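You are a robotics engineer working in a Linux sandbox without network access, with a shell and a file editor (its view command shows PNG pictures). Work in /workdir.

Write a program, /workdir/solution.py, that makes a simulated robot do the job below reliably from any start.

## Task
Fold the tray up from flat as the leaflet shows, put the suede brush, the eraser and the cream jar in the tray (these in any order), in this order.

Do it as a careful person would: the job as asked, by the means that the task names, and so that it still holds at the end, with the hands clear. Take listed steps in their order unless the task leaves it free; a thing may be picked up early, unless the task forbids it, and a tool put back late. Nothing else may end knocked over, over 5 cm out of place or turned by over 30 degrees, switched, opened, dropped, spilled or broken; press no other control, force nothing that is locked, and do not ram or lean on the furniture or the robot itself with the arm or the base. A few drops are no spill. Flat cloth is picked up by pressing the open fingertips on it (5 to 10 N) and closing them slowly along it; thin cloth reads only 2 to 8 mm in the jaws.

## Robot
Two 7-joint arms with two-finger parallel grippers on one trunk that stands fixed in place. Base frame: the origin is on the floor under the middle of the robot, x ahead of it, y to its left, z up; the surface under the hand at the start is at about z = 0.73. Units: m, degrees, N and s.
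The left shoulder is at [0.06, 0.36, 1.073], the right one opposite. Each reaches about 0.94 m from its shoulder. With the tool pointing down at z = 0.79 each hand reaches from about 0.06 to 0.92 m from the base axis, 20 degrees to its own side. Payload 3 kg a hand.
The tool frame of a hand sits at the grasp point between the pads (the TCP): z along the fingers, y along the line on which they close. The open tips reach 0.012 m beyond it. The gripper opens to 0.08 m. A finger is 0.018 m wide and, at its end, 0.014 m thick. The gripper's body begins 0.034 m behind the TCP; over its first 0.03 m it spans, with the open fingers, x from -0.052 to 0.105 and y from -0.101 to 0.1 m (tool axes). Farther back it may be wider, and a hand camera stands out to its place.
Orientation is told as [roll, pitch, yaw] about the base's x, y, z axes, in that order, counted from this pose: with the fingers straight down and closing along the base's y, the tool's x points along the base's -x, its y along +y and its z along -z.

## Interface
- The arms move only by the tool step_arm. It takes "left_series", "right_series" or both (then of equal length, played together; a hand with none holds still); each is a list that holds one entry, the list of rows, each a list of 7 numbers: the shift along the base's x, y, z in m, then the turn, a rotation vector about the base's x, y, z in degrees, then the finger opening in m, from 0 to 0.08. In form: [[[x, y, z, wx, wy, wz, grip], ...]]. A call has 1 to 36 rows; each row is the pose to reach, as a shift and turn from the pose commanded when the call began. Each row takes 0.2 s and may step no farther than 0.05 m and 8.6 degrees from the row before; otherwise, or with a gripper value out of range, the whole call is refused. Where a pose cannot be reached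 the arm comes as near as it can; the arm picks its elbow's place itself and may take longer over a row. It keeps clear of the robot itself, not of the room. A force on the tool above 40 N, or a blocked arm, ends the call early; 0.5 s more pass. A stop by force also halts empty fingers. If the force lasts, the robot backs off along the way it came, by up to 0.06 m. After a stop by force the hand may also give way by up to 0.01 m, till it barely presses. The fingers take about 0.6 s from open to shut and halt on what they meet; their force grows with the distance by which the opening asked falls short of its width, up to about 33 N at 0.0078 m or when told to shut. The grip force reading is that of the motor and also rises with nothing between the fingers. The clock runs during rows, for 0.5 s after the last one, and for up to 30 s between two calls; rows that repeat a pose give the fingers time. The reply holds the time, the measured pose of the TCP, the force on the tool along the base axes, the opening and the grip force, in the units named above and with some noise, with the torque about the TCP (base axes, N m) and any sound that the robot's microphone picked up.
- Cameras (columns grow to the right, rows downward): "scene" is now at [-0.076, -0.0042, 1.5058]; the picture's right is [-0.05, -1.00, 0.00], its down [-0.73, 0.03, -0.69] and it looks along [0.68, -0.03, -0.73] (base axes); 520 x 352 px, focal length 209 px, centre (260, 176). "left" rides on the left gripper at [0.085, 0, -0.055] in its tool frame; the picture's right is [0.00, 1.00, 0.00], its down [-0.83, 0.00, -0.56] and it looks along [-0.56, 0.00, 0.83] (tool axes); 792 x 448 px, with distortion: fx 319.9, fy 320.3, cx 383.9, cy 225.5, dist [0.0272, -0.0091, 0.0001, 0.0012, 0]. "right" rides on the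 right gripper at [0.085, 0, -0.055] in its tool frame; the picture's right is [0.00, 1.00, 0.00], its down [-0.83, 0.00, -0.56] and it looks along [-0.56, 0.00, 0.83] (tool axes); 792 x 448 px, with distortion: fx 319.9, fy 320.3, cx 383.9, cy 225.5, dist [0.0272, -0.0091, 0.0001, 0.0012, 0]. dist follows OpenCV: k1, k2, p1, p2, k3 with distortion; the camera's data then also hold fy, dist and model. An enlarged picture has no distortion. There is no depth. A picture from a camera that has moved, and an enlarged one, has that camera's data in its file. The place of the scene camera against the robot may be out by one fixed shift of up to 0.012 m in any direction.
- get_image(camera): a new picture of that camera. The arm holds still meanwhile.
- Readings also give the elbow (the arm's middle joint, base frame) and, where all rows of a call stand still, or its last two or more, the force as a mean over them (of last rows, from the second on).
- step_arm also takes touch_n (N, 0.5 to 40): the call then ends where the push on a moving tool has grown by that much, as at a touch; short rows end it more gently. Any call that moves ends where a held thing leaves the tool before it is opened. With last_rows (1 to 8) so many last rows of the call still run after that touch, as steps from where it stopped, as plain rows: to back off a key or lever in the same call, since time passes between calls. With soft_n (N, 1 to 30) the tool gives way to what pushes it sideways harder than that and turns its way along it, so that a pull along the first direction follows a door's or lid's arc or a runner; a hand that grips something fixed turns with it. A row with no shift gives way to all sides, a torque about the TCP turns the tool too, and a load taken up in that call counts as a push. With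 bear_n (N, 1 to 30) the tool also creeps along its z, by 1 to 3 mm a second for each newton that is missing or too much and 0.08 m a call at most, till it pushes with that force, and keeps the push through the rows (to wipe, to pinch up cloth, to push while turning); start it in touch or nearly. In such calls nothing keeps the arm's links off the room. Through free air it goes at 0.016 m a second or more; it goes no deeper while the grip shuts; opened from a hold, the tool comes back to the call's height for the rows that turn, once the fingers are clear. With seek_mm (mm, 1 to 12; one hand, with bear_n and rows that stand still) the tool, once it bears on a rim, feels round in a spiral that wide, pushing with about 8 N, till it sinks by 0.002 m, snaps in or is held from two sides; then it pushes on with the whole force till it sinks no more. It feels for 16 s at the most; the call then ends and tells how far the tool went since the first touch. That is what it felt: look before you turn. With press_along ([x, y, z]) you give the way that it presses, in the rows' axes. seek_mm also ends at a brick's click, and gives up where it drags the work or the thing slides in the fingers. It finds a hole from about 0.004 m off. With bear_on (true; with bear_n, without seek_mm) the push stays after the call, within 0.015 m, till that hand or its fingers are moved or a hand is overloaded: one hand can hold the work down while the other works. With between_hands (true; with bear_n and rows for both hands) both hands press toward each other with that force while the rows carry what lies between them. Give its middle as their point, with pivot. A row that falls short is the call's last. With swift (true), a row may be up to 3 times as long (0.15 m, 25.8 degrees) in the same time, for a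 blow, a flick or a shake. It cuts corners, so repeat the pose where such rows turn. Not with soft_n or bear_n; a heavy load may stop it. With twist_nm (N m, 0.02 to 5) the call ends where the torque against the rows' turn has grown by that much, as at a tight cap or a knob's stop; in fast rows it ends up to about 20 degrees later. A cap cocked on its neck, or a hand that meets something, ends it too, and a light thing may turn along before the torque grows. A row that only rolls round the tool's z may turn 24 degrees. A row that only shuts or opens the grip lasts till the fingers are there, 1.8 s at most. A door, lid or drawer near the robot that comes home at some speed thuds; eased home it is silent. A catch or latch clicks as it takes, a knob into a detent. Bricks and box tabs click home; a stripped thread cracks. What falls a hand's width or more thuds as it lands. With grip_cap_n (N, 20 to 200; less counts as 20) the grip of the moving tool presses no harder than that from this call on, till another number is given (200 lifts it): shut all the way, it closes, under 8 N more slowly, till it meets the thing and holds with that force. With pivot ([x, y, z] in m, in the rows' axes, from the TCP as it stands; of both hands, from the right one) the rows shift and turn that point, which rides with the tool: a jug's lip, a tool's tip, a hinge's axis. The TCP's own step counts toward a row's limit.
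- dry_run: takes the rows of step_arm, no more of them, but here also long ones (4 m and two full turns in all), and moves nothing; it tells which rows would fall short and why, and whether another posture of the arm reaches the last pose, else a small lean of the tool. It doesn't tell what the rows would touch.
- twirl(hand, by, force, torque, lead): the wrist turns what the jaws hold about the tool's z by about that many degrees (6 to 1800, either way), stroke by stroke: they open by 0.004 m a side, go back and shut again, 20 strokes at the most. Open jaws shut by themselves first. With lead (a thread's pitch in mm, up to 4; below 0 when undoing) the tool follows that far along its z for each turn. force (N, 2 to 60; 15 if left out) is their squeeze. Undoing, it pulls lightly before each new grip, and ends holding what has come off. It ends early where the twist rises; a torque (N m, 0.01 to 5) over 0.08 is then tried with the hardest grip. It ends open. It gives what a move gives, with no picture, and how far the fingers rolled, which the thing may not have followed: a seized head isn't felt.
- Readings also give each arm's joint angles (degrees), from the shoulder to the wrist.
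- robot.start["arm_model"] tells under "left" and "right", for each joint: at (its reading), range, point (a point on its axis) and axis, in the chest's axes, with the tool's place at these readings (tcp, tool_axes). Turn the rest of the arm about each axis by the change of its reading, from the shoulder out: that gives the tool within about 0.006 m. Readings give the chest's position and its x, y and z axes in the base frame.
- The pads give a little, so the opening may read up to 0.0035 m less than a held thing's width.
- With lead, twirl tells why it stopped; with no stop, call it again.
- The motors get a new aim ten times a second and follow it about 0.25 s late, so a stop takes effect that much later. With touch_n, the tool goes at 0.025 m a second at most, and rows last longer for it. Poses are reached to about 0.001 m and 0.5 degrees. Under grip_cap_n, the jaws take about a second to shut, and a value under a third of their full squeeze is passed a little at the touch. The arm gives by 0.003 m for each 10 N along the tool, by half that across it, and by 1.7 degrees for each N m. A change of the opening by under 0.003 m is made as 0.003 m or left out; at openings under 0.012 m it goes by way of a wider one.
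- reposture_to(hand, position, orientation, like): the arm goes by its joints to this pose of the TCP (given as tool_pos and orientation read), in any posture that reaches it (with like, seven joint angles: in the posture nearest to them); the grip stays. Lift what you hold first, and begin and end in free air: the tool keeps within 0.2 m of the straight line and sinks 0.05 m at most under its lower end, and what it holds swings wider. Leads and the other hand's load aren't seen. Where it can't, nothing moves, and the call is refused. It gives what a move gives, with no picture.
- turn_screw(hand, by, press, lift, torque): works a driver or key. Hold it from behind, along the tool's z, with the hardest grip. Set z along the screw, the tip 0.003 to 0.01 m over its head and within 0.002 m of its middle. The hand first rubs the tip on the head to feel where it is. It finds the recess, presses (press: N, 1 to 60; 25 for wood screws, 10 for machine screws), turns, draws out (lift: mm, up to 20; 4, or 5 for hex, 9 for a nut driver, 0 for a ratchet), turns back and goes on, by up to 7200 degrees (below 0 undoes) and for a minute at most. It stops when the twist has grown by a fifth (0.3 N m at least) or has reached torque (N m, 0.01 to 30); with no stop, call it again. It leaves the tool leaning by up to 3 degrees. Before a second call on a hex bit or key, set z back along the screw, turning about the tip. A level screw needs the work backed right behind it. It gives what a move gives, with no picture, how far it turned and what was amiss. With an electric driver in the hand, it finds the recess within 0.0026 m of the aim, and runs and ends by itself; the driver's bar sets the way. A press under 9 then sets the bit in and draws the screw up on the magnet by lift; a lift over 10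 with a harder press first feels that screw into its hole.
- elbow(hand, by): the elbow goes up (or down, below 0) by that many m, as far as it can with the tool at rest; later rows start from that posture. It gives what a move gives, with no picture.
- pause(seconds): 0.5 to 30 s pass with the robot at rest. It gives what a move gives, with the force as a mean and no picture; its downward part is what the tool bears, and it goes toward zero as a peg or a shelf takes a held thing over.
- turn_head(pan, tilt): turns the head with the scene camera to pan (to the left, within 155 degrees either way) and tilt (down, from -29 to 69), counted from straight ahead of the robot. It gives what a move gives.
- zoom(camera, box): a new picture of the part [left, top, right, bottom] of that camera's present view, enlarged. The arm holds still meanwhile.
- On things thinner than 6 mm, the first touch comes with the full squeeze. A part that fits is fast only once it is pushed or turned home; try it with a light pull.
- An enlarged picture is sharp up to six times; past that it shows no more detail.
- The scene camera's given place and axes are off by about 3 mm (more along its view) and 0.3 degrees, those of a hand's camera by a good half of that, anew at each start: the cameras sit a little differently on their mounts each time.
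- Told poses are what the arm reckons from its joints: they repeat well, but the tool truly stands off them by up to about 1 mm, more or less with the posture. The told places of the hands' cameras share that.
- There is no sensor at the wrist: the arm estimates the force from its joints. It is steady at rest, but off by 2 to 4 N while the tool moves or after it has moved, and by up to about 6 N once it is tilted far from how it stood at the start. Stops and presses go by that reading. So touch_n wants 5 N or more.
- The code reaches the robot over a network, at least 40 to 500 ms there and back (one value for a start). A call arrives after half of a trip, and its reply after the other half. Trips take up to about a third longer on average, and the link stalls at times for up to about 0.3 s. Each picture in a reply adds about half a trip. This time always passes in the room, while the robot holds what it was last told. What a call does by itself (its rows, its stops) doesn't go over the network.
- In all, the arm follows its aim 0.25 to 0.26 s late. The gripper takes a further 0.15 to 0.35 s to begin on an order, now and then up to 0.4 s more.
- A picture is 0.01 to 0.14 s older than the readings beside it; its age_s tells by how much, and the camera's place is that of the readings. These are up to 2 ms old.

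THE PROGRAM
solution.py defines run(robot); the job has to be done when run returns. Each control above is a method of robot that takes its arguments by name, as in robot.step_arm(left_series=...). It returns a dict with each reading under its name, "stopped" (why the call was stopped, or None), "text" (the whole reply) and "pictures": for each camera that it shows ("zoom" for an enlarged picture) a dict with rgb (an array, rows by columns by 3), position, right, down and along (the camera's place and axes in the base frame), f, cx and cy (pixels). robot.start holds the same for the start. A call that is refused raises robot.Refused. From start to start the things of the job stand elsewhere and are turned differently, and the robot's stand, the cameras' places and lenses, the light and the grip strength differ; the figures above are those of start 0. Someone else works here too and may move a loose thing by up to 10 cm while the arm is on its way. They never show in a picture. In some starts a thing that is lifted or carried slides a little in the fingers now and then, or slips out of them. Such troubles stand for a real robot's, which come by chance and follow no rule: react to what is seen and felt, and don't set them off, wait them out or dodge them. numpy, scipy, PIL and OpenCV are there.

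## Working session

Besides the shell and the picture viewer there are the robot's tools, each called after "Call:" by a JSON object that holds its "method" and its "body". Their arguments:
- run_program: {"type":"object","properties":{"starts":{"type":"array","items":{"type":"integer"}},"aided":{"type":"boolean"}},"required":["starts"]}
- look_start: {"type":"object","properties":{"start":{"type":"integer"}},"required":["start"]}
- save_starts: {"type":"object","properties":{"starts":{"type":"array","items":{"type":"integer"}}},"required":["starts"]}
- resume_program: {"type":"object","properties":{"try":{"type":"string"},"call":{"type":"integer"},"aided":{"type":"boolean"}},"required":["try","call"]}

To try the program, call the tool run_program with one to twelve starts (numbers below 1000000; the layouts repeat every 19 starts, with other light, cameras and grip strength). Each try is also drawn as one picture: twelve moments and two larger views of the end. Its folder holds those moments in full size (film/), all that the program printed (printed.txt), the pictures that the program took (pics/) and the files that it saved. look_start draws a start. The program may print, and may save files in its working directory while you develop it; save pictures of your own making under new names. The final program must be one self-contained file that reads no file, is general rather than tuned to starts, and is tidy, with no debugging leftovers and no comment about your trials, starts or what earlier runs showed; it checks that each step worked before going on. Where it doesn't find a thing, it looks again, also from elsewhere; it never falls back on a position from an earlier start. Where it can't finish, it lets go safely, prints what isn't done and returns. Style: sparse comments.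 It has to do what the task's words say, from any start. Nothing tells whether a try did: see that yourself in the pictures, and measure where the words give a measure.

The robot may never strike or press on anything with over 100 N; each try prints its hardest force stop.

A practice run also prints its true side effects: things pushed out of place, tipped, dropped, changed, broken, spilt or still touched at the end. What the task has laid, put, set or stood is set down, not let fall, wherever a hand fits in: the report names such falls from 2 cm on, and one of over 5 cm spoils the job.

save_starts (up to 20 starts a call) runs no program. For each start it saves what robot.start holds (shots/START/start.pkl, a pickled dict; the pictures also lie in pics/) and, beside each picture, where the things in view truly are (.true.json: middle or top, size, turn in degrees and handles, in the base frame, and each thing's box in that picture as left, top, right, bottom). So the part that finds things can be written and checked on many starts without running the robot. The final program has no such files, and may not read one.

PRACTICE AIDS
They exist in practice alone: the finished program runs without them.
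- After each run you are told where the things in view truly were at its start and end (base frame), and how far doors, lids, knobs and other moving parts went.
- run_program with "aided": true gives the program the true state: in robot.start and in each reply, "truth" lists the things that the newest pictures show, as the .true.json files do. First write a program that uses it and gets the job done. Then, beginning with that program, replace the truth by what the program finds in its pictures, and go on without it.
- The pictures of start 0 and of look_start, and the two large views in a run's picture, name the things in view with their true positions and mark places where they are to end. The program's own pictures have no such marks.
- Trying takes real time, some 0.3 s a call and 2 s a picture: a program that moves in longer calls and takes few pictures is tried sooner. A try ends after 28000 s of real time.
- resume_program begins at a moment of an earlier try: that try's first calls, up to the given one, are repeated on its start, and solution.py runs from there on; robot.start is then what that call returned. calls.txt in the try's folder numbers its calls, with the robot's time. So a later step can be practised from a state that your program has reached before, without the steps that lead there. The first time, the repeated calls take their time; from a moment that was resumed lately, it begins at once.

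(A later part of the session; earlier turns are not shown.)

```bash
cd /workdir; cat src/c_room.py src/d_arms.py src/e_poses.py
```

```text
def hand_points(pose):
    """Points on the outside of a hand and its wrist."""
    points = [(x, side * (pose.grip / 2 + thick), z) for x in (-PAD / 2, 0, PAD / 2) for side in (-1, 1)
              for thick, z in ((0, TIP), (FINGER, TIP), (0.021, -0.015), (0.027, -0.024))]
    points += [(x, y, z) for x in (-0.03, 0.03) for y in (-0.1, -0.05, 0, 0.05, 0.1) for z in (-0.034, -0.11)]
    points += [(0.105, 0, -0.047), (0.105, 0, -0.09), (-0.052, 0, -0.044)]
    points += [(x, y, z) for x in (-0.05, 0.05) for y in (-0.05, 0.05) for z in (-0.2, -0.3)]
    return pose.p + np.array(points) @ pose.R.T


def wrist(pose):
    return pose.p - 0.21 * pose.R[:, 2]


def stretch(hand, pose):
    """How far the wrist lies outside the ring in which the arm works easily.

    Fingers that point away from the shoulder need more distance, or the wrist straightens and flips over.
    """
    out = wrist(pose)[:2] - SHOULDER[hand]
    r = np.linalg.norm(out)
    return max(0.0, r - 0.74, 0.34 - r, 0.22 + 0.6 * pose.R[:2, 2] @ out / r - r)


def apart(one, other):
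    """The gap between two hands."""
    a, b = (pose.p + BALLS[:, :3] @ pose.R.T for pose in (one, other))
    return (cdist(a, b) - BALLS[:, 3] - BALLS[:, 3, None]).min()


def outline(half_w, y0, y1):
    return grid(steps(-half_w, half_w, 0.02), steps(y0, y1, 0.02), 0.0).reshape(-1, 3)


def footprint(name, frame):
    """Points round the foot of a thing."""
    item = ITEMS[name]
    if name == 'cream jar':
        return frame.point([(item.width / 2 * cosd(a), item.width / 2 * sind(a), CARD) for a in steps(0, 360, 20)])
    return frame.point(outline(item.length / 2, -item.width / 2, item.width / 2))


def gap(points, frame, half, top):
    """How far points stay from a box that stands on the table."""
    p = frame.local(points)
    return np.maximum(np.max(abs(p[:, :2]) - half, axis=1), p[:, 2] - top).min()


def gap_to_items(points, seen):
    return min([gap(points, frame, np.array(ITEMS[name][:2]) / 2, base + ITEMS[name].height)
                for name, (frame, base) in seen.items()], default=1.0)


def awkward(hand, pose):
    """A cost for a pose near the end of the arm's reach or of its wrist's turn."""
    x, y = wrist(pose)[:2] - SHOULDER[hand]
    twist = abs(heading(pose.R) - np.degrees(np.arctan2(y, x)))
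    return 10 * max(0.0, stretch(hand, pose) - 0.02) ** 2 + 0.002 * max(0.0, twist - 135) + 2e-6 * twist


def large(mask, cells):
    labels, _ = ndimage.label(mask)
    return (mask > 0) & (np.bincount(labels.ravel())[labels] > cells)


class Room:
    """The table's near edge and how high things stand on the table."""
    CELL = 0.004
    XS, YS = np.arange(0.2, 1.1, CELL), np.arange(-0.7, 0.9, CELL)

    def __init__(self, pictures):
        cells = grid(self.XS, self.YS, TABLE)
        views = [sample(cam, cv2.GaussianBlur(cam['rgb'].astype(np.float32), (0, 0), 1), cells) for cam in pictures]
        wood, bright = np.zeros(cells.shape[:2], bool), np.zeros(cells.shape[:2], np.uint8)
        for rgb in views:
            warm = warmth(rgb)
            if np.mean(warm > 0.12) < 0.02:
                continue
            brown = cv2.morphologyEx(np.uint8(warm > 0.55 * np.median(warm[warm > 0.12])), cv2.MORPH_OPEN, disc(5))
            wood |= large(brown, 0.02 / self.CELL ** 2)
            bright |= rgb[..., 2] > 1.4 * np.median(rgb[..., 2][warm > 0.12])
        self.edge = self.near_edge(wood)
        blocked = ~wood & (self.edge.local(cells)[..., 0] > 0.02)
        blocked = cv2.morphologyEx(np.uint8(blocked), cv2.MORPH_OPEN, disc(3))
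        paper = cv2.morphologyEx(cv2.morphologyEx(bright, cv2.MORPH_CLOSE, disc(5)) & blocked, cv2.MORPH_OPEN, disc(9))
        paper = ndimage.binary_dilation(large(paper, 0.006 / self.CELL ** 2), iterations=20, mask=blocked)
        behind = np.cumsum(np.maximum.accumulate(paper, 0), 0) * self.CELL
        # The leaflet leans back; anything else is taken to be as high as the things on the board.
        self.leaflet = np.minimum(2 * behind, 0.3) * blocked
        self.height = np.maximum(self.leaflet, 0.055 * blocked)

    def near_edge(self, wood):
        deep = ndimage.binary_opening(wood, np.ones((12, 1)))
        columns = deep.any(0)
        if columns.sum() * self.CELL < 0.5:
            raise Trouble('the table is not in view')
        x, y = self.XS[deep.argmax(0)][columns] - self.CELL / 2, self.YS[columns]
        lines = [(x0, slope) for slope in steps(-0.3, 0.3, 0.01) for x0 in np.unique(np.round(x - slope * y, 3))]
        x0, slope = max(lines, key=lambda v: np.sum(abs(x - v[0] - v[1] * y) < self.CELL))
        on = abs(x - x0 - slope * y) < 1.5 * self.CELL
        if on.sum() * self.CELL < 0.35:
            raise Trouble("the table's edge is not in view")
        slope, x0 = np.polyfit(y[on], x[on], 1)
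        return Frame(x0, 0.0, -np.degrees(np.arctan(slope)))

    def crowding(self, height, margin=0.03):
        """A function that tells how deep points lie in things, or how near they come to them."""
        size = 2 * int(margin / 2 / self.CELL) + 1
        soft = cv2.blur(cv2.dilate(height.astype(np.float32), disc(size)), (size, size))
        hard = cv2.dilate(height.astype(np.float32), disc(3))

        def depth(points):
            i = np.clip((points[:, 0] - self.XS[0]) / self.CELL, 0, len(self.XS) - 1).astype(int)
            j = np.clip((points[:, 1] - self.YS[0]) / self.CELL, 0, len(self.YS) - 1).astype(int)
            z = np.maximum(points[:, 2] - TABLE, 0)
            return max(0.0, (soft[i, j] - z).max()) / 4 + max(0.0, (hard[i, j] - z).max())
        return depth

    def spot(self, now, depths, yaws, shape, poses):
        """The best place for the tray to work on it with the given poses of each hand."""
        depth = self.crowding(self.height)
        points = np.vstack([shape] + [hand_points(pose) for hand in poses for pose in poses[hand]])

        def cost(frame):
            far = sum(max(stretch(hand, frame.place(pose)) for pose in poses[hand]) ** 2 for hand in poses)
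            return depth(frame.point(points)) + 10 * far + 0.01 * now.off(frame)

        frames = [Frame(*self.edge.point((x, y, 0))[:2], self.edge.yaw + yaw)
                  for x in depths for y in steps(-0.2, 0.5, 0.02) for yaw in yaws]
        return min(frames, key=cost)

    def way(self, now, goal, shape):
        """Frames on a free way to goal. Card under two fingers turns only while it slides, so a turn wants a long way."""
        depth = self.crowding(self.height, 0.02)
        turn = goal.yaw - now.yaw
        ways = []
        for x, y in ((0.5, 0.5), (1, 0), (1, 1), (0, 1)):
            for aside in steps(-0.12, 0.12, 0.02):
                via = now.toward(goal, (x, y, 0)).moved(dy=aside)
                first, second = (np.linalg.norm(via.origin - end.origin) for end in (now, goal))
                via = via.moved(turn=turn * first / (first + second + 1e-6))
                frames = [a.toward(b, t) for a, b in ((now, via), (via, goal)) for t in steps(0.1, 1, 0.1)]
                cost = np.mean([depth(frame.point(shape)) for frame in frames])
                ways.append((cost + 0.02 * abs(first + second - 0.009 * abs(turn)), [via, goal]))
        return min(ways, key=lambda way: way[0])[1]


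def fill(start, way, step, turn):
    """The poses of way with so many between them that no row is longer than step and turn."""
    rows = []
    for pose in way:
        spin = rotvec(pose.R @ start.R.T)
        count = int(np.ceil(max(np.linalg.norm(pose.p - start.p) / step, np.linalg.norm(spin) / turn, 0.5) - 1e-6))
        for t in np.arange(1, count + 1) / count:
            rows.append(Pose(start.p + t * (pose.p - start.p), rot(t * spin) @ start.R,
                             start.grip + t * (pose.grip - start.grip)))
        start = pose
    return rows


def closest(left, right):
    """The least gap between the hands as they go through these rows together."""
    count = max(len(left), len(right))
    return min(apart(a, b) for a, b in zip(left + left[-1:] * count, right + right[-1:] * count))


class Arms:
    """Moves the hands through poses in the base frame and keeps what the robot last told."""

    def __init__(self, robot):
        self.robot = robot
        self.first = self.reading = robot.start if 'left_tool_pos' in robot.start else robot.pause(seconds=0.5)
        self.aim = {hand: self.pose(hand) for hand in SHOULDER}
        self.camera_shift = {hand: np.zeros(3) for hand in SHOULDER}
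        self.clicks = 0

    def pose(self, hand):
        R = Rotation.from_euler('xyz', self.reading[hand + '_orientation'], degrees=True).as_matrix() @ DOWN
        return Pose(np.array(self.reading[hand + '_tool_pos']), R, self.reading[hand + '_gripper_width'])

    def push(self, hand):
        return self.reading[hand + '_wrist_force'][2]

    def picture(self, hand):
        cam = dict(self.robot.get_image(camera=hand)['pictures'][hand])
        cam['position'] = cam['position'] + self.pose(hand).R @ self.camera_shift[hand]
        return cam

    def note(self, reply):
        self.reading = reply
        self.clicks += sum(sounds.count('click') for sounds in re.findall('heard:.*', reply['text']))

    def wait(self, seconds):
        self.note(self.robot.pause(seconds=seconds))

    def sync(self, hand):
        self.aim[hand] = self.pose(hand)._replace(grip=self.aim[hand].grip)

    def row(self, hand, pose):
        aim = self.aim[hand]
        return [float(v) for v in (*(pose.p - aim.p), *rotvec(pose.R @ aim.R.T), np.clip(pose.grip, 0, OPEN))]

    def move(self, ways, step=0.04, turn=8.0, holding=False, leeway=0.012, **options):
        while any(ways.values()):
            rows = {hand: fill(self.aim[hand], way, step, turn) for hand, way in ways.items() if way}
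            count = min(36, max(map(len, rows.values())))
            sent = {hand: (way + way[-1:] * count)[:count] for hand, way in rows.items()}
            series = {hand + '_series': [[self.row(hand, pose) for pose in way]] for hand, way in sent.items()}
            self.note(self.robot.step_arm(**series, **options))
            stopped, short = self.reading['stopped'], 'out of reach' in self.reading['text']
            if stopped:
                count = min(count, max(1, int((re.findall(r'row (\d+)', stopped) or [count])[0]) - 1))
            for hand, way in sent.items():
                self.aim[hand] = way[count - 1]
                if stopped or short or 'bear_n' in options:
                    self.sync(hand)
            if stopped and (holding or 'held thing left' not in stopped):
                raise Trouble(stopped)
            if short and any(np.linalg.norm(way[-1].p - self.aim[hand].p) > leeway for hand, way in sent.items()):
                raise Trouble('a pose is out of reach')
            ways = {hand: way[count:] for hand, way in rows.items()}

    def pass_by(self, ways, **options):
        """Moves both hands together, or one after the other where that keeps them farther apart."""
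        left, right = ([self.aim[hand]] + fill(self.aim[hand], ways[hand], 0.04, 8) for hand in ('left', 'right'))
        plans = [(closest(left, right), ['left right']),
                 (closest(left, right[:1] * len(left) + right), ['left', 'right']),
                 (closest(left[:1] * len(right) + left, right), ['right', 'left'])]
        for hands in max(plans, key=lambda plan: min(round(plan[0], 3), 0.03))[1]:
            self.move({hand: ways[hand] for hand in hands.split()}, **options)

    def unwind(self, hand, pose):
        """Brings an arm whose wrist has flipped over to pose in the posture that it began with."""
        if abs(self.reading[hand + '_joint angles'][4]) > 110:
            angles = Rotation.from_matrix(pose.R @ DOWN).as_euler('xyz', degrees=True)
            self.note(self.robot.reposture_to(hand=hand, position=pose.p.tolist(), orientation=angles.tolist(),
                                              like=list(self.first[hand + '_joint angles'])))
            self.sync(hand)

    def lower(self, hand, pose, **options):
        """Goes to pose or to the first touch; returns how far above pose the hand has stopped."""
        try:
            self.move({hand: [pose]}, step=0.004, touch_n=8, **options)
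        except Trouble as trouble:
            if 'as was asked' not in str(trouble):
                raise
        return self.pose(hand).p[2] - pose.p[2]

    def grip(self, hand, opening, **options):
        self.move({hand: [self.aim[hand]._replace(grip=opening)] * 2}, **options)

    def press(self, hand, force, **options):
        for tries_left in (2, 1, 0):
            try:
                return self.move({hand: [self.aim[hand]] * 5}, bear_n=force, press_along=[0, 0, -1], **options)
            except Trouble:
                if not tries_left:
                    raise

    def rise(self, hand, z):
        """Straight up out of any contact; a press has left the commanded pose below the measured one."""
        top = level(self.aim[hand], max(TABLE + z, self.aim[hand].p[2] + 0.03))
        self.move({hand: [shift(self.aim[hand], 0.012 * Z), top, top]})
        self.sync(hand)


def drag_pose(z):
    """Two fingers on the left end flap, a panel small enough to be turned by them."""
    return touch((0.012, HALF_L + END / 2, z), tool(Y), OPEN)


def seesaw_pose(z):
    """Two fingers on the near wall, where it overhangs the table."""
    return touch((-0.117, -0.055, z), tool(-X, 12), OPEN)


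def floor_pose(sx, z):
    """One finger on the floor and one on the end flap, at the other end from the hand that folds long wall sx."""
    x, pitch = (-0.005, 12) if sx > 0 else (0.003, -6)
    return touch((x, -sx * 0.08, z), tool(-X, pitch), OPEN)


def hook_pose(sx, angle):
    """The outer finger under long wall sx: at first with the ledge of its pad, then with its tip."""
    R = tool(sx * Y, np.interp(angle, [55, 90], [8, 18]), sx * X, np.clip(90 - angle, 0, 25))
    r, along = (0.052, LEDGE) if angle <= 65 else (np.interp(angle, [65, 75, 90, 150], [0.035, 0.047, 0.046, 0.038]), 0.011)
    under = np.array([sx * sind(angle), 0, -cosd(angle)]) * CARD / 2
    grip = np.interp(angle, [92, 130], [OPEN, 0.058])
    return touch(wall_point(sx, angle, r, sx * 0.068) + under, R, grip, (0, finger(R, sx * X) * grip / 2, along))


def pinch_pose(sy, z=0.036, grip=0.0):
    """The near wall between the fingers, at the other end from sy."""
    return touch((-HALF_W, -sy * 0.06, z), tool(-sy * Y, 15), grip)


def ear_pose(sx, sy, angle, gap=0.0):
    """The inner finger on an ear; once that is inside the tray, the outer finger backs the long wall."""
    R = tool(sy * Y, 12)
    along = np.array([-sx * sind(angle), sy * cosd(angle), 0])
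    normal = np.array([sx * cosd(angle), sy * sind(angle), 0])
    p = np.array([sx * HALF_W, sy * EAR_Y, 0.036]) + (0.052 if angle <= 90 else 0.0375) * along + (CARD / 2 + gap) * normal
    if angle <= 90:
        grip, back = np.interp(angle, [-20, 50], [0.02, 0.07]), FINGER
    else:
        grip, back = HALF_W + CARD / 2 - abs(p[0]) + np.interp(angle, [105, 130], [0.012, 0.001]), 0
    return touch(p, R, grip, (-PAD / 2, -finger(R, sx * X) * (grip / 2 + back), 0.011))


def flap_point(sy, angle, r):
    """A point on the outside of the inner wall when the end flap is bent by angle in all, and the normal there."""
    def along(a):
        return np.array([0, sy * cosd(a), sind(a)])

    outer = np.interp(angle, [0, 20, 65, 110, 150], [0, 10, 40, 66, 90])
    strip = outer + min(angle - outer - 5 * (angle > 20), 95)
    p = np.array([0, sy * HALF_L, CARD / 2]) + END * along(outer) + STRIP * along(strip) + r * along(angle)
    return p + CARD / 2 * along(angle - 90), along(angle - 90)


def tip_on(p, normal, R, grip, side):
    return touch(p + normal * FINGER / 2 * abs(normal @ R[:, 1]), R, grip, (0, side * (grip + FINGER) / 2, TIP))


def curl_pose(sy, angle):
    """The outer finger under the end flap."""
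    R = tool(-X, 0, sy * Y, np.interp(angle, [110, 170], [25, 12]))
    side, grip = finger(R, sy * Y), np.interp(angle, [100, 170], [0.07, 0.02])
    if angle <= 65:
        return touch(flap_point(sy, angle, 0.0505)[0], R, grip, (0, side * grip / 2, LEDGE))
    return tip_on(*flap_point(sy, angle, np.interp(angle, [65, 90, 150], [0.033, 0.04, 0.043])), R, grip, side)


def roll_pose(sy, angle):
    """The inner finger rolls the flap over while the outer one comes to back the end wall."""
    roll = np.interp(angle, [190, 238], [20, -12])
    R = tool(-X, 0, sy * Y, roll)
    side, (p, normal) = -finger(R, sy * Y), flap_point(sy, angle, 0.044)
    inner = sy * (tip_on(p, normal, R, 0, side).p + TIP * R[:, 2])[1]
    room = HALF_L + CARD / 2 + np.interp(angle, [170, 200], [0.02, 0.0]) - inner
    grip = 0.065 if angle < 170 else min(0.065, room / cosd(roll) + PAD * max(0, -sind(roll)))
    return tip_on(p, normal, R, grip, side)


def squeeze_pose(sy, grip):
    """Both end walls between the fingers; the hand rights itself as it shuts, which lifts the tabs over the floor."""
    R = tool(-X, 0, sy * Y, np.interp(grip, [0.01, 0.013, 0.021, 0.025, 0.029], [0, -2, -8, -11, -12]))
    return touch((0, sy * (HALF_L + CARD / 2), 0.045), R, grip, (0, finger(R, sy * Y) * max(grip, 0.01) / 2, LEDGE))


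def palm_pose(sy, z):
    return touch((0, sy * 0.109, z), tool(-X), 0.03)


def view_pose(y, turn=0.0, height=0.265):
    """A look from above the tray's point y, with the hand turned about it."""
    pose, spin = eye((-0.05, 0, height + 0.0003 * abs(turn)), -19 - abs(turn) / 7), rot(turn * Z)
    return Pose(y * Y + spin @ pose.p, spin @ pose.R, OPEN)
```

```bash
cd /workdir; cat src/g_job.py src/h_run.py
```

```text
def across(start, goal):
    """A straight way on which the wrist turns through the middle of its range."""
    turns = heading(start.R), heading(goal.R)
    middle = Pose((start.p + goal.p) / 2, rot(np.mean(turns) * Z) @ DOWN, goal.grip)
    return [middle, goal] if np.ptp(turns) > 150 else [goal]


class Job:
    """The steps of the job. Each one looks first, so it can be begun again after trouble."""

    def __init__(self, robot):
        self.arms = Arms(robot)
        self.room = self.tray = self.holder = self.wood = self.load = None
        self.seen, self.curled, self.checked = {}, set(), False
        self.walls, self.tucked, self.closed = self.shape = Shape({1: 0.0, -1: 0.0}, set(), set())

    def go(self, hand, *poses, **options):
        self.arms.move({hand: [self.tray.place(pose) for pose in poses]}, **options)

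    def parked(self, hand, beside=None):
        side, y = SIDE[hand], (self.tray.origin if beside is None else beside)[1]
        return touch((0.47, side * max(side * y + 0.32, 0.0), TABLE + 0.25), tool(-X), OPEN)

    def travel(self, leeway=0.012, **goals):
        """Up out of the way first, then straight to poses in the base frame."""
        ways = {}
        for hand, goal in goals.items():
            aim = self.arms.aim[hand]
            high = level(aim, max(aim.p[2], TABLE + 0.14))
            ways[hand] = [high, *across(high, level(goal, max(goal.p[2], TABLE + 0.12))), goal]
        (self.arms.pass_by if len(ways) == 2 else self.arms.move)(ways, leeway=leeway)

    def let_go(self):
        """Both hands free and clear of the work, the one that holds the tray last."""
        if self.load:
            self.arms.sync('right')
            now = self.arms.aim['right']
            if self.arms.pose('right').grip > 0.01:
                self.arms.move({'right': across(now, level(self.load, now.p[2]))}, step=0.03)
                self.arms.lower('right', self.load)
            self.release()
        for hand in sorted(SHOULDER, key=lambda name: name == self.holder):
            self.arms.sync(hand)
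            if self.arms.aim[hand].p[2] < TABLE + 0.13:
                if self.arms.aim[hand].grip < 0.035:
                    self.arms.grip(hand, 0.035)
                self.arms.rise(hand, 0.15)
        self.holder = None

    def survey(self):
        for x in (0.56, 0.48, 0.62):
            pictures = []
            for pitch in (-5, -34):
                self.travel(**{hand: eye((x, side * 0.22, TABLE + 0.42), pitch) for hand, side in SIDE.items()})
                pictures += [self.arms.picture(hand) for hand in SHOULDER]
            try:
                self.room = Room(pictures)
            except Trouble:
                continue
            finds = [find_tray(cam, Frame(0.6, cam['position'][1]), self.shape, 0.3, 90) for cam in pictures]
            self.tray, evidence = max(finds, key=lambda find: find[1])
            if evidence > 0.05:
                self.wood = table_colour(pictures[1])
                return
        raise Trouble('the table or the tray is not in view')

    def view(self, hand, other, aside, height):
        """A pose for a look at the tray, with the hand turned as far as its reach and the other hand ask for."""
        side = SIDE[hand]
        poses = [self.tray.place(view_pose(side * aside, side * turn, height)) for turn in steps(0, 75, 15)]
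        return min(poses, key=lambda pose: stretch(hand, pose) + 2 * max(0.0, 0.095 - apart(pose, other)))

    def look(self, hand, **others):
        """Finds the tray anew from above and returns the picture."""
        usual = (0.09 if len(self.closed) < 2 or self.holder else 0.03, 0.265, 0.12, 21)
        other = {**self.arms.aim, **others}[HANDS[-SIDE[hand]]]
        for view in (usual, (0.09, 0.34, 0.2, 45), usual, (0.16, 0.3, 0.2, 45), usual):
            aside, height, radius, turn = view
            self.travel(0.1, **{hand: self.view(hand, other, aside, height)}, **others)
            cam = self.arms.picture(hand)
            frame, evidence = find_tray(cam, self.tray, self.shape, radius, turn)
            near = frame.off(self.tray) < 0.04
            if evidence > (0.02 if near else 0.04) * (1 + len(self.closed) / 2):
                self.tray = frame
                if near and view is usual:
                    return cam
        raise Trouble('the tray is not in view')

    def glance(self, hand, **changes):
        """Follows a small shift of the tray, from where the hand is."""
        frame, evidence = find_tray(self.arms.picture(hand), self.tray, self.shape._replace(**changes), 0.016, 9)
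        if evidence > 0.025:
            self.tray = frame
        return evidence > 0.025

    def inspect(self, hand):
        """Looks with the other hand parked, and reads off the long walls' angles."""
        other = HANDS[-SIDE[hand]]
        cam = self.look(hand, **{other: self.parked(other)})
        for sx in self.walls:
            self.walls[sx] = best_angle(cam, self.tray, lambda angle: rim(sx, angle), steps(30, 120, 0.5)) or 0.0

    def bring_to_edge(self):
        """Drags the blank till its near wall overhangs the table."""
        blank = np.vstack([outline(HALF_W, -BLANK_L, BLANK_L), outline(HALF_W + WALL, -0.177, 0.177)])
        poses = {hand: [hook_pose(sx, angle) for angle in (0, 150)] + [floor_pose(-sx, 0.004)] for sx, hand in HANDS.items()}
        poses['left'].append(drag_pose(0.003))
        goal = self.room.spot(self.tray, [0.07], [0], blank, poses)
        for _ in range(7):
            x, y, _ = goal.local(self.tray.origin)
            if abs(x) < 0.011 and abs(y) < 0.02 and abs(goal.yaw - self.tray.yaw) < 4:
                return
            self.travel(left=self.tray.place(drag_pose(0.05)))
            if self.glance('left'):
                self.go('left', drag_pose(0.008))
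                self.go('left', drag_pose(0.002), step=0.002)
                self.arms.press('left', 10)
                held = self.tray.relative(self.arms.aim['left'])
                way = self.room.way(self.tray, self.tray.toward(goal, 1.08), blank)
                self.arms.move({'left': [frame.place(held) for frame in way]},
                               step=0.004, turn=1.5, bear_n=10, press_along=[0, 0, -1])
                self.arms.rise('left', 0.05)
                self.tray = goal
            self.inspect('left')
        raise Trouble("the blank does not come to the table's edge")

    def calibrate(self, hand):
        """A camera sits a little off its told place; two looks with the hand turned between them tell how far."""
        other, finds, turns = HANDS[-SIDE[hand]], [], []
        least = 0 if stretch(hand, self.tray.place(view_pose(0))) < 0.03 else 30
        for turn in (least + 68, least):
            self.travel(0.1, **{hand: self.tray.place(view_pose(0, turn * SIDE[hand])), other: self.parked(other)})
            finds.append(find_tray(self.arms.picture(hand), self.tray, self.shape, 0.03, 6))
            turns.append(self.arms.pose(hand).R)
        (first, one), (second, two) = finds
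        error = np.linalg.solve((turns[0] - turns[1])[:2, :2], (first.origin - second.origin)[:2])
        if min(one, two) < 0.04 or np.linalg.norm(error) > 0.01:
            raise Trouble('the tray has moved')
        self.arms.camera_shift[hand][:2] -= error

    def prepare(self):
        self.inspect('left')
        self.bring_to_edge()
        self.calibrate('right')
        self.calibrate('left')

    def hook_far_wall(self):
        """The right hand tips the blank over the table's edge, so that the left gets a finger under the far side."""
        ready = hook_pose(1, 0)
        far, *near = self.room.edge.local(self.tray.point([(0.13, 0.068, 0), (-0.12, -0.102, 0), (-0.12, -0.008, 0)]))[:, 0]
        down = CARD + 0.036 * min(near) / far
        self.travel(left=self.tray.place(shift(ready, (0.02, 0, 0.06))), right=self.tray.place(seesaw_pose(0.03)))
        self.go('right', seesaw_pose(0.008))
        self.go('right', seesaw_pose(down), step=0.003)
        self.go('left', shift(ready, (0.02, 0, 0.024)), shift(ready, (-0.002, 0, 0.024)), step=0.01)
        self.go('right', seesaw_pose(0.014), step=0.004)
        self.go('right', seesaw_pose(0.04), floor_pose(1, 0.04))

    def bend_wall(self, sx, extra):
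        hook, holder = HANDS[sx], HANDS[-sx]
        start = self.walls[sx] - 15 if self.walls[sx] > 35 else 0
        if start == 0 and sx > 0:
            self.hook_far_wall()
            start = 30
            ready = []
        else:
            ready = [shift(hook_pose(sx, start), (sx * out, 0, 0 if start else -0.006)) for out in (0.025, 0)]
            self.travel(**{hook: self.tray.place(shift(ready[0], 0.03 * Z)), holder: self.tray.place(floor_pose(sx, 0.018))})
        self.go(holder, floor_pose(sx, 0.003), step=0.003)
        self.arms.press(holder, 20, bear_on=True)
        self.holder = holder
        self.go(hook, *ready, step=0.01)
        for a, b in ((start, 90), (92, 130)):
            self.go(hook, *[hook_pose(sx, angle) for angle in steps(a, b, 2)], step=0.008)
            self.glance(hook, walls={**self.walls, sx: 45})
        self.go(hook, *[hook_pose(sx, angle) for angle in steps(132, 150, 2)], step=0.008)
        for angle in steps(153, 174, 3):
            tip = self.arms.pose(hook)
            if (tip.p + TIP * tip.R[:, 2])[2] - TABLE < 0.0235 - extra or self.arms.push(hook) > 25:
                break
            self.go(hook, *[hook_pose(sx, angle)] * 2)
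        # A crease keeps about six tenths of the bend that it was held at.
        self.arms.wait(7)
        self.go(hook, *[hook_pose(sx, angle) for angle in (135, 120, 105, 90, 80)], step=0.01)
        self.let_go()

    def long_wall(self, sx):
        self.inspect(HANDS[sx])
        for extra in (0, 0.002, 0.004, 0.004):
            if self.walls[sx] >= 85:
                return
            depth = self.room.edge.local(self.tray.point((0, -0.068, 0)))[0]
            if self.walls[sx] <= 35 and (sx > 0 or not 0.04 < depth < 0.095):
                self.bring_to_edge()
            self.bend_wall(sx, extra if self.walls[sx] > 35 else 0)
            self.walls[sx] = 45
            self.inspect(HANDS[sx])
        if self.walls[sx] < 78:
            raise Trouble('a long wall does not stay up')

    def extent(self):
        return outline(HALF_W + 0.01, *[sy * (HALF_L if sy in self.closed else BLANK_L) for sy in (-1, 1)])

    def take(self, sy):
        """The hand at the other end from sy takes the near wall."""
        worker, holder = HANDS[sy], HANDS[-sy]
        if self.holder != holder:
            self.let_go()
            self.look(worker, **{holder: self.tray.place(pinch_pose(sy, 0.13, 0.05))})
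            self.go(holder, pinch_pose(sy, 0.09, 0.05), pinch_pose(sy, grip=0.05), step=0.02)
            self.holder = holder
            self.arms.grip(holder, 0.0)

    def bring(self, sy, poses):
        """Carries the tray to where each hand has room for its poses."""
        worker, holder = HANDS[sy], HANDS[-sy]
        goal = self.room.spot(self.tray, steps(0.105, 0.225, 0.02), steps(-20, 20, 10), self.extent(), poses)
        if goal.off(self.tray) > 0.015:
            aside = view_pose(sy * 0.12, sy * 45)
            self.travel(0.1, **{worker: self.tray.place(aside)})
            self.arms.sync(holder)
            held = level(self.tray.relative(self.arms.aim[holder]), pinch_pose(sy).p[2])
            frames = [self.tray.toward(goal, t) for t in steps(0, 1, 0.01 / goal.off(self.tray))]
            self.arms.move({holder: [frame.place(shift(held, 0.004 * Z)) for frame in frames] + [goal.place(held)],
                            worker: [frame.place(aside) for frame in frames]})
            self.tray = goal

    def hold(self, sy, poses):
        """Has the tray held down where the hand on side sy has room for poses; returns a picture of it."""
        worker, holder = HANDS[sy], HANDS[-sy]
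        self.take(sy)
        self.bring(sy, {worker: poses + [view_pose(sy * 0.09, sy * 30), pinch_pose(-sy)], holder: [pinch_pose(sy)]})
        self.arms.press(holder, 8, bear_on=True)
        cam = self.look(worker)
        slip = abs(self.tray.local(self.arms.pose(holder).p) - pinch_pose(sy).p)
        if slip[0] > 0.008 or slip[1] > 0.015:
            raise Trouble('the tray has slipped')
        return cam

    def ears(self, sy):
        hand = HANDS[sy]
        cam = self.hold(sy, [ear_pose(sx, sy, angle, 0.012) for sx in (1, -1) for angle in (-35, 40, 90)])
        for attempt in range(4):
            angles = {sx: best_angle(cam, self.tray, lambda angle: ear_top(sx, sy, self.walls[sx], angle), steps(-60, 130, 1)) for sx in (1, -1)}
            todo = [sx for sx, angle in angles.items() if angle is None or angle < 70]
            if not todo:
                self.walls.update({1: 90.0, -1: 90.0})
                self.tucked.add(sy)
                return
            if attempt == 3:
                raise Trouble('an ear does not stay in')
            for sx in todo:
                start = -40 if angles[sx] is None else min(angles[sx], -20)
                self.travel(**{hand: self.tray.place(ear_pose(sx, sy, start, 0.014))})
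                sweep = [angle for angle in (-20, 0, 20, 40, 60, 75, 90) if angle > start]
                for angles_ in (sweep, (105, 120, 130), (140, 152, 152)):
                    self.go(hand, *[ear_pose(sx, sy, angle) for angle in angles_], step=0.01)
                self.arms.wait(8)
                self.go(hand, *[ear_pose(sx, sy, angle) for angle in (140, 130, 120, 105, 90, 75)], step=0.015)
            cam = self.look(hand)

    def hook_flap(self, sy):
        """The holding hand tilts the tray, so that the other gets a finger under the end flap."""
        hand, ready = HANDS[sy], curl_pose(sy, 0)
        self.travel(**{hand: self.tray.place(shift(ready, (0, sy * 0.02, 0.024)))})
        held = self.tray.relative(self.arms.aim[self.holder])
        pivot, turn = -sy * HALF_L * Y, rot(7 * sy * X)
        self.go(self.holder, Pose(pivot + turn @ (held.p - pivot) + 0.003 * Z, turn @ held.R, 0.0), step=0.004, turn=1)
        self.go(hand, shift(ready, (0, -sy * 0.002, 0.024)), step=0.008)
        self.go(self.holder, shift(held, 0.002 * Z), step=0.004, turn=1)
        self.arms.press(self.holder, 8, bear_on=True)

    def end_wall(self, sy):
        hand = HANDS[sy]
        self.hold(sy, [shift(curl_pose(sy, 0), (0, sy * 0.02, 0.024)), curl_pose(sy, 170), squeeze_pose(sy, 0.029)])
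        if sy not in self.curled:
            self.hook_flap(sy)
            self.go(hand, *[curl_pose(sy, angle) for angle in steps(20, 190, 5)], step=0.008)
            self.arms.wait(4)
            self.curled.add(sy)
            self.arms.clicks = 0
            self.go(hand, *[curl_pose(sy, angle) for angle in steps(180, 90, 15)], step=0.02)
            self.look(hand)
        self.travel(**{hand: self.tray.place(shift(roll_pose(sy, 90), sy * 0.015 * Y))})
        self.go(hand, *[roll_pose(sy, angle) for angle in steps(90, 238, 2.5)], step=0.008)
        for _ in range(3):
            for grip in (0.029, 0.025, 0.021, 0.017, 0.013, 0.01, 0.007):
                self.go(hand, *[squeeze_pose(sy, grip)] * 2)
            for down in (0.003, 0.006, 0.009, 0.012, 0.014):
                self.go(hand, *[shift(squeeze_pose(sy, 0.007), -down * Z)] * 2)
                if self.arms.clicks >= 2 or self.arms.push(hand) > 25:
                    break
            if self.arms.clicks:
                break
            self.arms.grip(hand, 0.025)
        self.arms.grip(hand, 0.03)
        if self.arms.clicks:
            for z in (0.018, 0.014, 0.011, 0.008, 0.005):
                self.go(hand, *[palm_pose(sy, z)] * 2, step=0.002)
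                if self.arms.push(hand) > 24:
                    break
        self.arms.rise(hand, 0.14)
        if self.arms.clicks < 2:
            raise Trouble('the tabs did not click home')
        self.closed.add(sy)

    def fetch_tray(self):
        """Brings the tray to where the right hand can fill it."""
        poses = [touch((x, 0.04, 0.09), DOWN, OPEN) for x in (-0.04, 0.05)]
        if self.holder or max(stretch('right', self.tray.place(pose)) for pose in poses) > 0.06:
            self.take(1)
            self.bring(1, {'right': poses + [pinch_pose(1)]})
            self.let_go()
            self.checked = False

    def note_items(self, cam):
        """Looks for all the things in a picture of the right hand's camera; returns the names of those found."""
        colour, leaflet = colours(cam) - self.wood, self.room.crowding(self.room.leaflet, 0.01)

        def allowed(p):
            return self.room.edge.local(p)[0] > 0 and leaflet(p[None]) < 0.03

        finds = {name: find_item(cam, colour, name, allowed) for name in ITEMS}
        finds = {name: find for name, find in finds.items() if find}
        self.seen.update(finds)
        return set(finds)

    def in_tray(self, name):
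        return name in self.seen and np.all(abs(self.tray.local(footprint(name, self.seen[name].frame))[:, :2]) < INSIDE + 0.004)

    def look_down(self, p, height):
        """Takes a picture from as nearly straight above p as the right arm can."""
        leaflet = self.room.crowding(self.room.leaflet)
        inward = np.append(SHOULDER['right'] - p[:2], 0) / np.linalg.norm(SHOULDER['right'] - p[:2])
        views = [(back, Frame(*(p + back * inward)[:2], turn).place(eye(height * Z, -28)))
                 for back in (0, 0.03, 0.06, 0.1) for turn in steps(-120, 120, 30)]
        _, pose = min(views, key=lambda view: 0.03 * view[0] + awkward('right', view[1]) + leaflet(hand_points(view[1])))
        self.travel(0.1, right=pose, left=self.parked('left', np.maximum(p, self.tray.origin)))
        return self.note_items(self.arms.picture('right'))

    def seek(self, name):
        """Finds a thing and looks at it from straight above."""
        places = [(0.66, -0.22), (0.62, 0.0), (0.6, -0.42), (0.8, -0.25), (0.5, -0.15), (0.6, 0.25)]
        for _ in range(12):
            if name in self.seen:
                was = self.seen.pop(name).frame.origin
                if name in self.look_down(was, 0.25) and np.linalg.norm(self.seen[name].frame.origin - was) < 0.03:
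                    return self.seen[name]
            elif places:
                self.look_down(np.array([*places.pop(0), TABLE]), 0.38)
        raise Trouble('the %s is not in view' % name)

    def choose_grasp(self, name):
        """The best grasp on a thing, in its own frame and as if it stood on the table."""
        item, (frame, base) = ITEMS[name], self.seen[name]
        others = {other: sighting for other, sighting in self.seen.items() if other != name}
        leaflet = self.room.crowding(self.room.leaflet)
        turns = steps(0, 345, 15) if name == 'cream jar' else (0, 180)
        reach = (item.length - item.width) / 2

        def cost(grasp):
            pose = frame.place(shift(grasp, base * Z))
            points = hand_points(pose)
            room = min(gap_to_items(points, others), gap(points, self.tray, INSIDE + 0.01, RIM))
            plain = 0.05 * np.linalg.norm((grasp.p + TIP * grasp.R[:, 2])[:2]) + 0.02 * np.linalg.norm(grasp.R[:2, 2])
            return max(0.0, 0.006 - room) + leaflet(points) + awkward('right', pose) + plain

        grasps = [touch((x, 0, item.hold), rot(turn * Z) @ tool(-X, pitch), item.width + spare)
                  for x in np.unique(np.linspace(-reach, reach, 7)) for turn in turns for pitch in (0, -8, 8, -16, 16)
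                  for spare in (0.026, 0.014)]
        return min(grasps, key=cost)

    def choose_slot(self, name, grasp):
        """The hand's pose, in the tray's frame, that sets a thing down clear of the walls and of the others."""
        item = ITEMS[name]
        others = {other: sighting for other, sighting in self.seen.items() if other != name and self.in_tray(other)}
        along = (grasp.p + TIP * grasp.R[:, 2])[0] * np.sign(-grasp.R[0, 0])
        upright = touch((along, 0, RIM - 0.044), DOWN, item.width + 0.008)
        x0, y0, turn0 = item.slot

        def cost(slot):
            frame = Frame(*self.tray.point((*slot[:2], 0))[:2], self.tray.yaw + slot[2])
            pose, foot = frame.place(upright), footprint(name, frame)
            points = hand_points(pose)
            low = self.tray.local(points[points[:, 2] < TABLE + RIM])
            room = min(gap_to_items(np.vstack([points, foot]), others), (INSIDE - abs(low[:, :2])).min(),
                       (INSIDE - abs(self.tray.local(foot)[:, :2])).min() - 0.008)
            usual = 0.02 * np.hypot(slot[0] - x0, slot[1] - y0) + 0.001 * abs(sind(slot[2] - turn0))
            return max(0.0, 0.004 - room) + usual + awkward('right', pose)

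        x, y, turn = min([(x0 + dx, y0 + dy, turn) for dx in steps(-0.07, 0.07, 0.005) for dy in steps(-0.12, 0.12, 0.005)
                          for turn in (0, 90, -90) if abs(x0 + dx) < 0.04 and abs(y0 + dy) < 0.07], key=cost)
        return shift(Frame(x, y, turn).place(upright), -TABLE * Z)

    def release(self):
        self.load = None
        self.arms.sync('right')
        self.arms.grip('right', min(OPEN, self.arms.pose('right').grip + 0.011))
        self.arms.rise('right', 0.12)

    def pick(self, name):
        item = ITEMS[name]
        for _ in range(3):
            frame, base = self.seek(name)
            grasp = self.choose_grasp(name)
            pose = frame.place(shift(grasp, base * Z))
            self.travel(right=shift(pose, 0.07 * Z))
            seen = dict(self.seen)
            if name in self.note_items(self.arms.picture('right')) and \
                    np.linalg.norm(self.seen[name].frame.origin - frame.origin) < 0.015:
                self.seen = seen
                break
        else:
            raise Trouble('the %s does not stay where it was seen' % name)
        self.arms.move({'right': [shift(pose, 0.045 * Z)]})
        if self.arms.lower('right', pose) > item.height - item.hold - 0.005:
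            raise Trouble('the fingers have met something on the way to the %s' % name)
        self.arms.grip('right', 0.0, grip_cap_n=25)
        self.load = pose._replace(grip=0.0)
        if not 0.6 * item.width < self.arms.pose('right').grip < item.width + 0.008:
            raise Trouble('the %s is not between the fingers' % name)
        return grasp

    def carry(self, slot):
        """Sets the load into its slot; where the tray seems to have moved, the left hand looks for it first."""
        start, sure = self.arms.aim['right'], False
        for _ in range(3):
            over = self.tray.place(level(slot, start.p[2] - TABLE))
            self.arms.move({'right': across(start, over)}, step=0.03, holding=True)
            if sure or find_tray(self.arms.picture('right'), self.tray, self.shape, 0.1, 15)[0].off(self.tray) < 0.011:
                if self.arms.lower('right', self.tray.place(slot), holding=True) < 0.02:
                    return
                self.arms.move({'right': [over]}, holding=True)
            self.arms.move({'right': across(over, start)}, step=0.03, holding=True)
            was = self.tray
            self.look('left')
            self.travel(left=self.parked('left'))
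            sure = self.tray.off(was) < 0.011
        raise Trouble('the way into the tray is not free')

    def put(self, name):
        if not self.checked:
            self.check()
        if self.in_tray(name):
            return
        self.fetch_tray()
        self.checked = False
        item, grasp = ITEMS[name], self.pick(name)
        slot = self.choose_slot(name, grasp)._replace(grip=0.0)
        del self.seen[name]
        dip = item.length / 2 * np.linalg.norm(grasp.R[:2, 2])
        lifted = level(self.arms.aim['right'], TABLE + RIM + 0.02 + item.hold + TIP + dip)
        self.arms.move({'right': [lifted]}, step=0.02, holding=True)
        self.carry(slot)
        self.release()
        self.check()
        if not self.in_tray(name):
            raise Trouble('the %s is not in the tray' % name)

    def check(self):
        """Looks at the tray and at what lies in it."""
        self.let_go()
        self.seen = {name: sighting for name, sighting in self.seen.items() if not self.in_tray(name)}
        cam = self.look('right', left=self.parked('left'))
        self.note_items(cam)
        self.checked = True


def attempt(job, step, *args, tries=4):
    """Does a step, with fresh starts after trouble; returns the last trouble if it does not work."""
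    for _ in range(tries):
        try:
            step(*args)
            return None
        except (Trouble, job.arms.robot.Refused) as trouble:
            reason = str(trouble)
        for _ in range(3):
            with suppress(Trouble, job.arms.robot.Refused):
                job.let_go()
                break
        for hand in SHOULDER:
            with suppress(job.arms.robot.Refused):
                job.arms.unwind(hand, level(job.arms.aim[hand]._replace(R=DOWN), TABLE + 0.3))
    return reason


def run(robot):
    job = Job(robot)
    plan = [('finding the tray', job.survey), ('laying it ready', job.prepare),
            ('the far long wall', job.long_wall, 1), ('the near long wall', job.long_wall, -1),
            ('the left ears', job.ears, 1), ('the right ears', job.ears, -1),
            ('the right end wall', job.end_wall, -1), ('the left end wall', job.end_wall, 1),
            ('setting it ready', job.fetch_tray)]
    for n, (_, step, *args) in enumerate(plan):
        reason = attempt(job, step, *args)
        if reason:
            print('Not done: %s, and filling the tray (%s).' % (', '.join(name for name, *_ in plan[n:]), reason))
            return
    reasons = {}
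    for name in list(ITEMS) * 3:
        reasons[name] = attempt(job, job.put, name, tries=2)
    for name in ITEMS:
        if not job.in_tray(name):
            print('Not done: the %s is not in the tray (%s).' % (name, reasons[name]))
```

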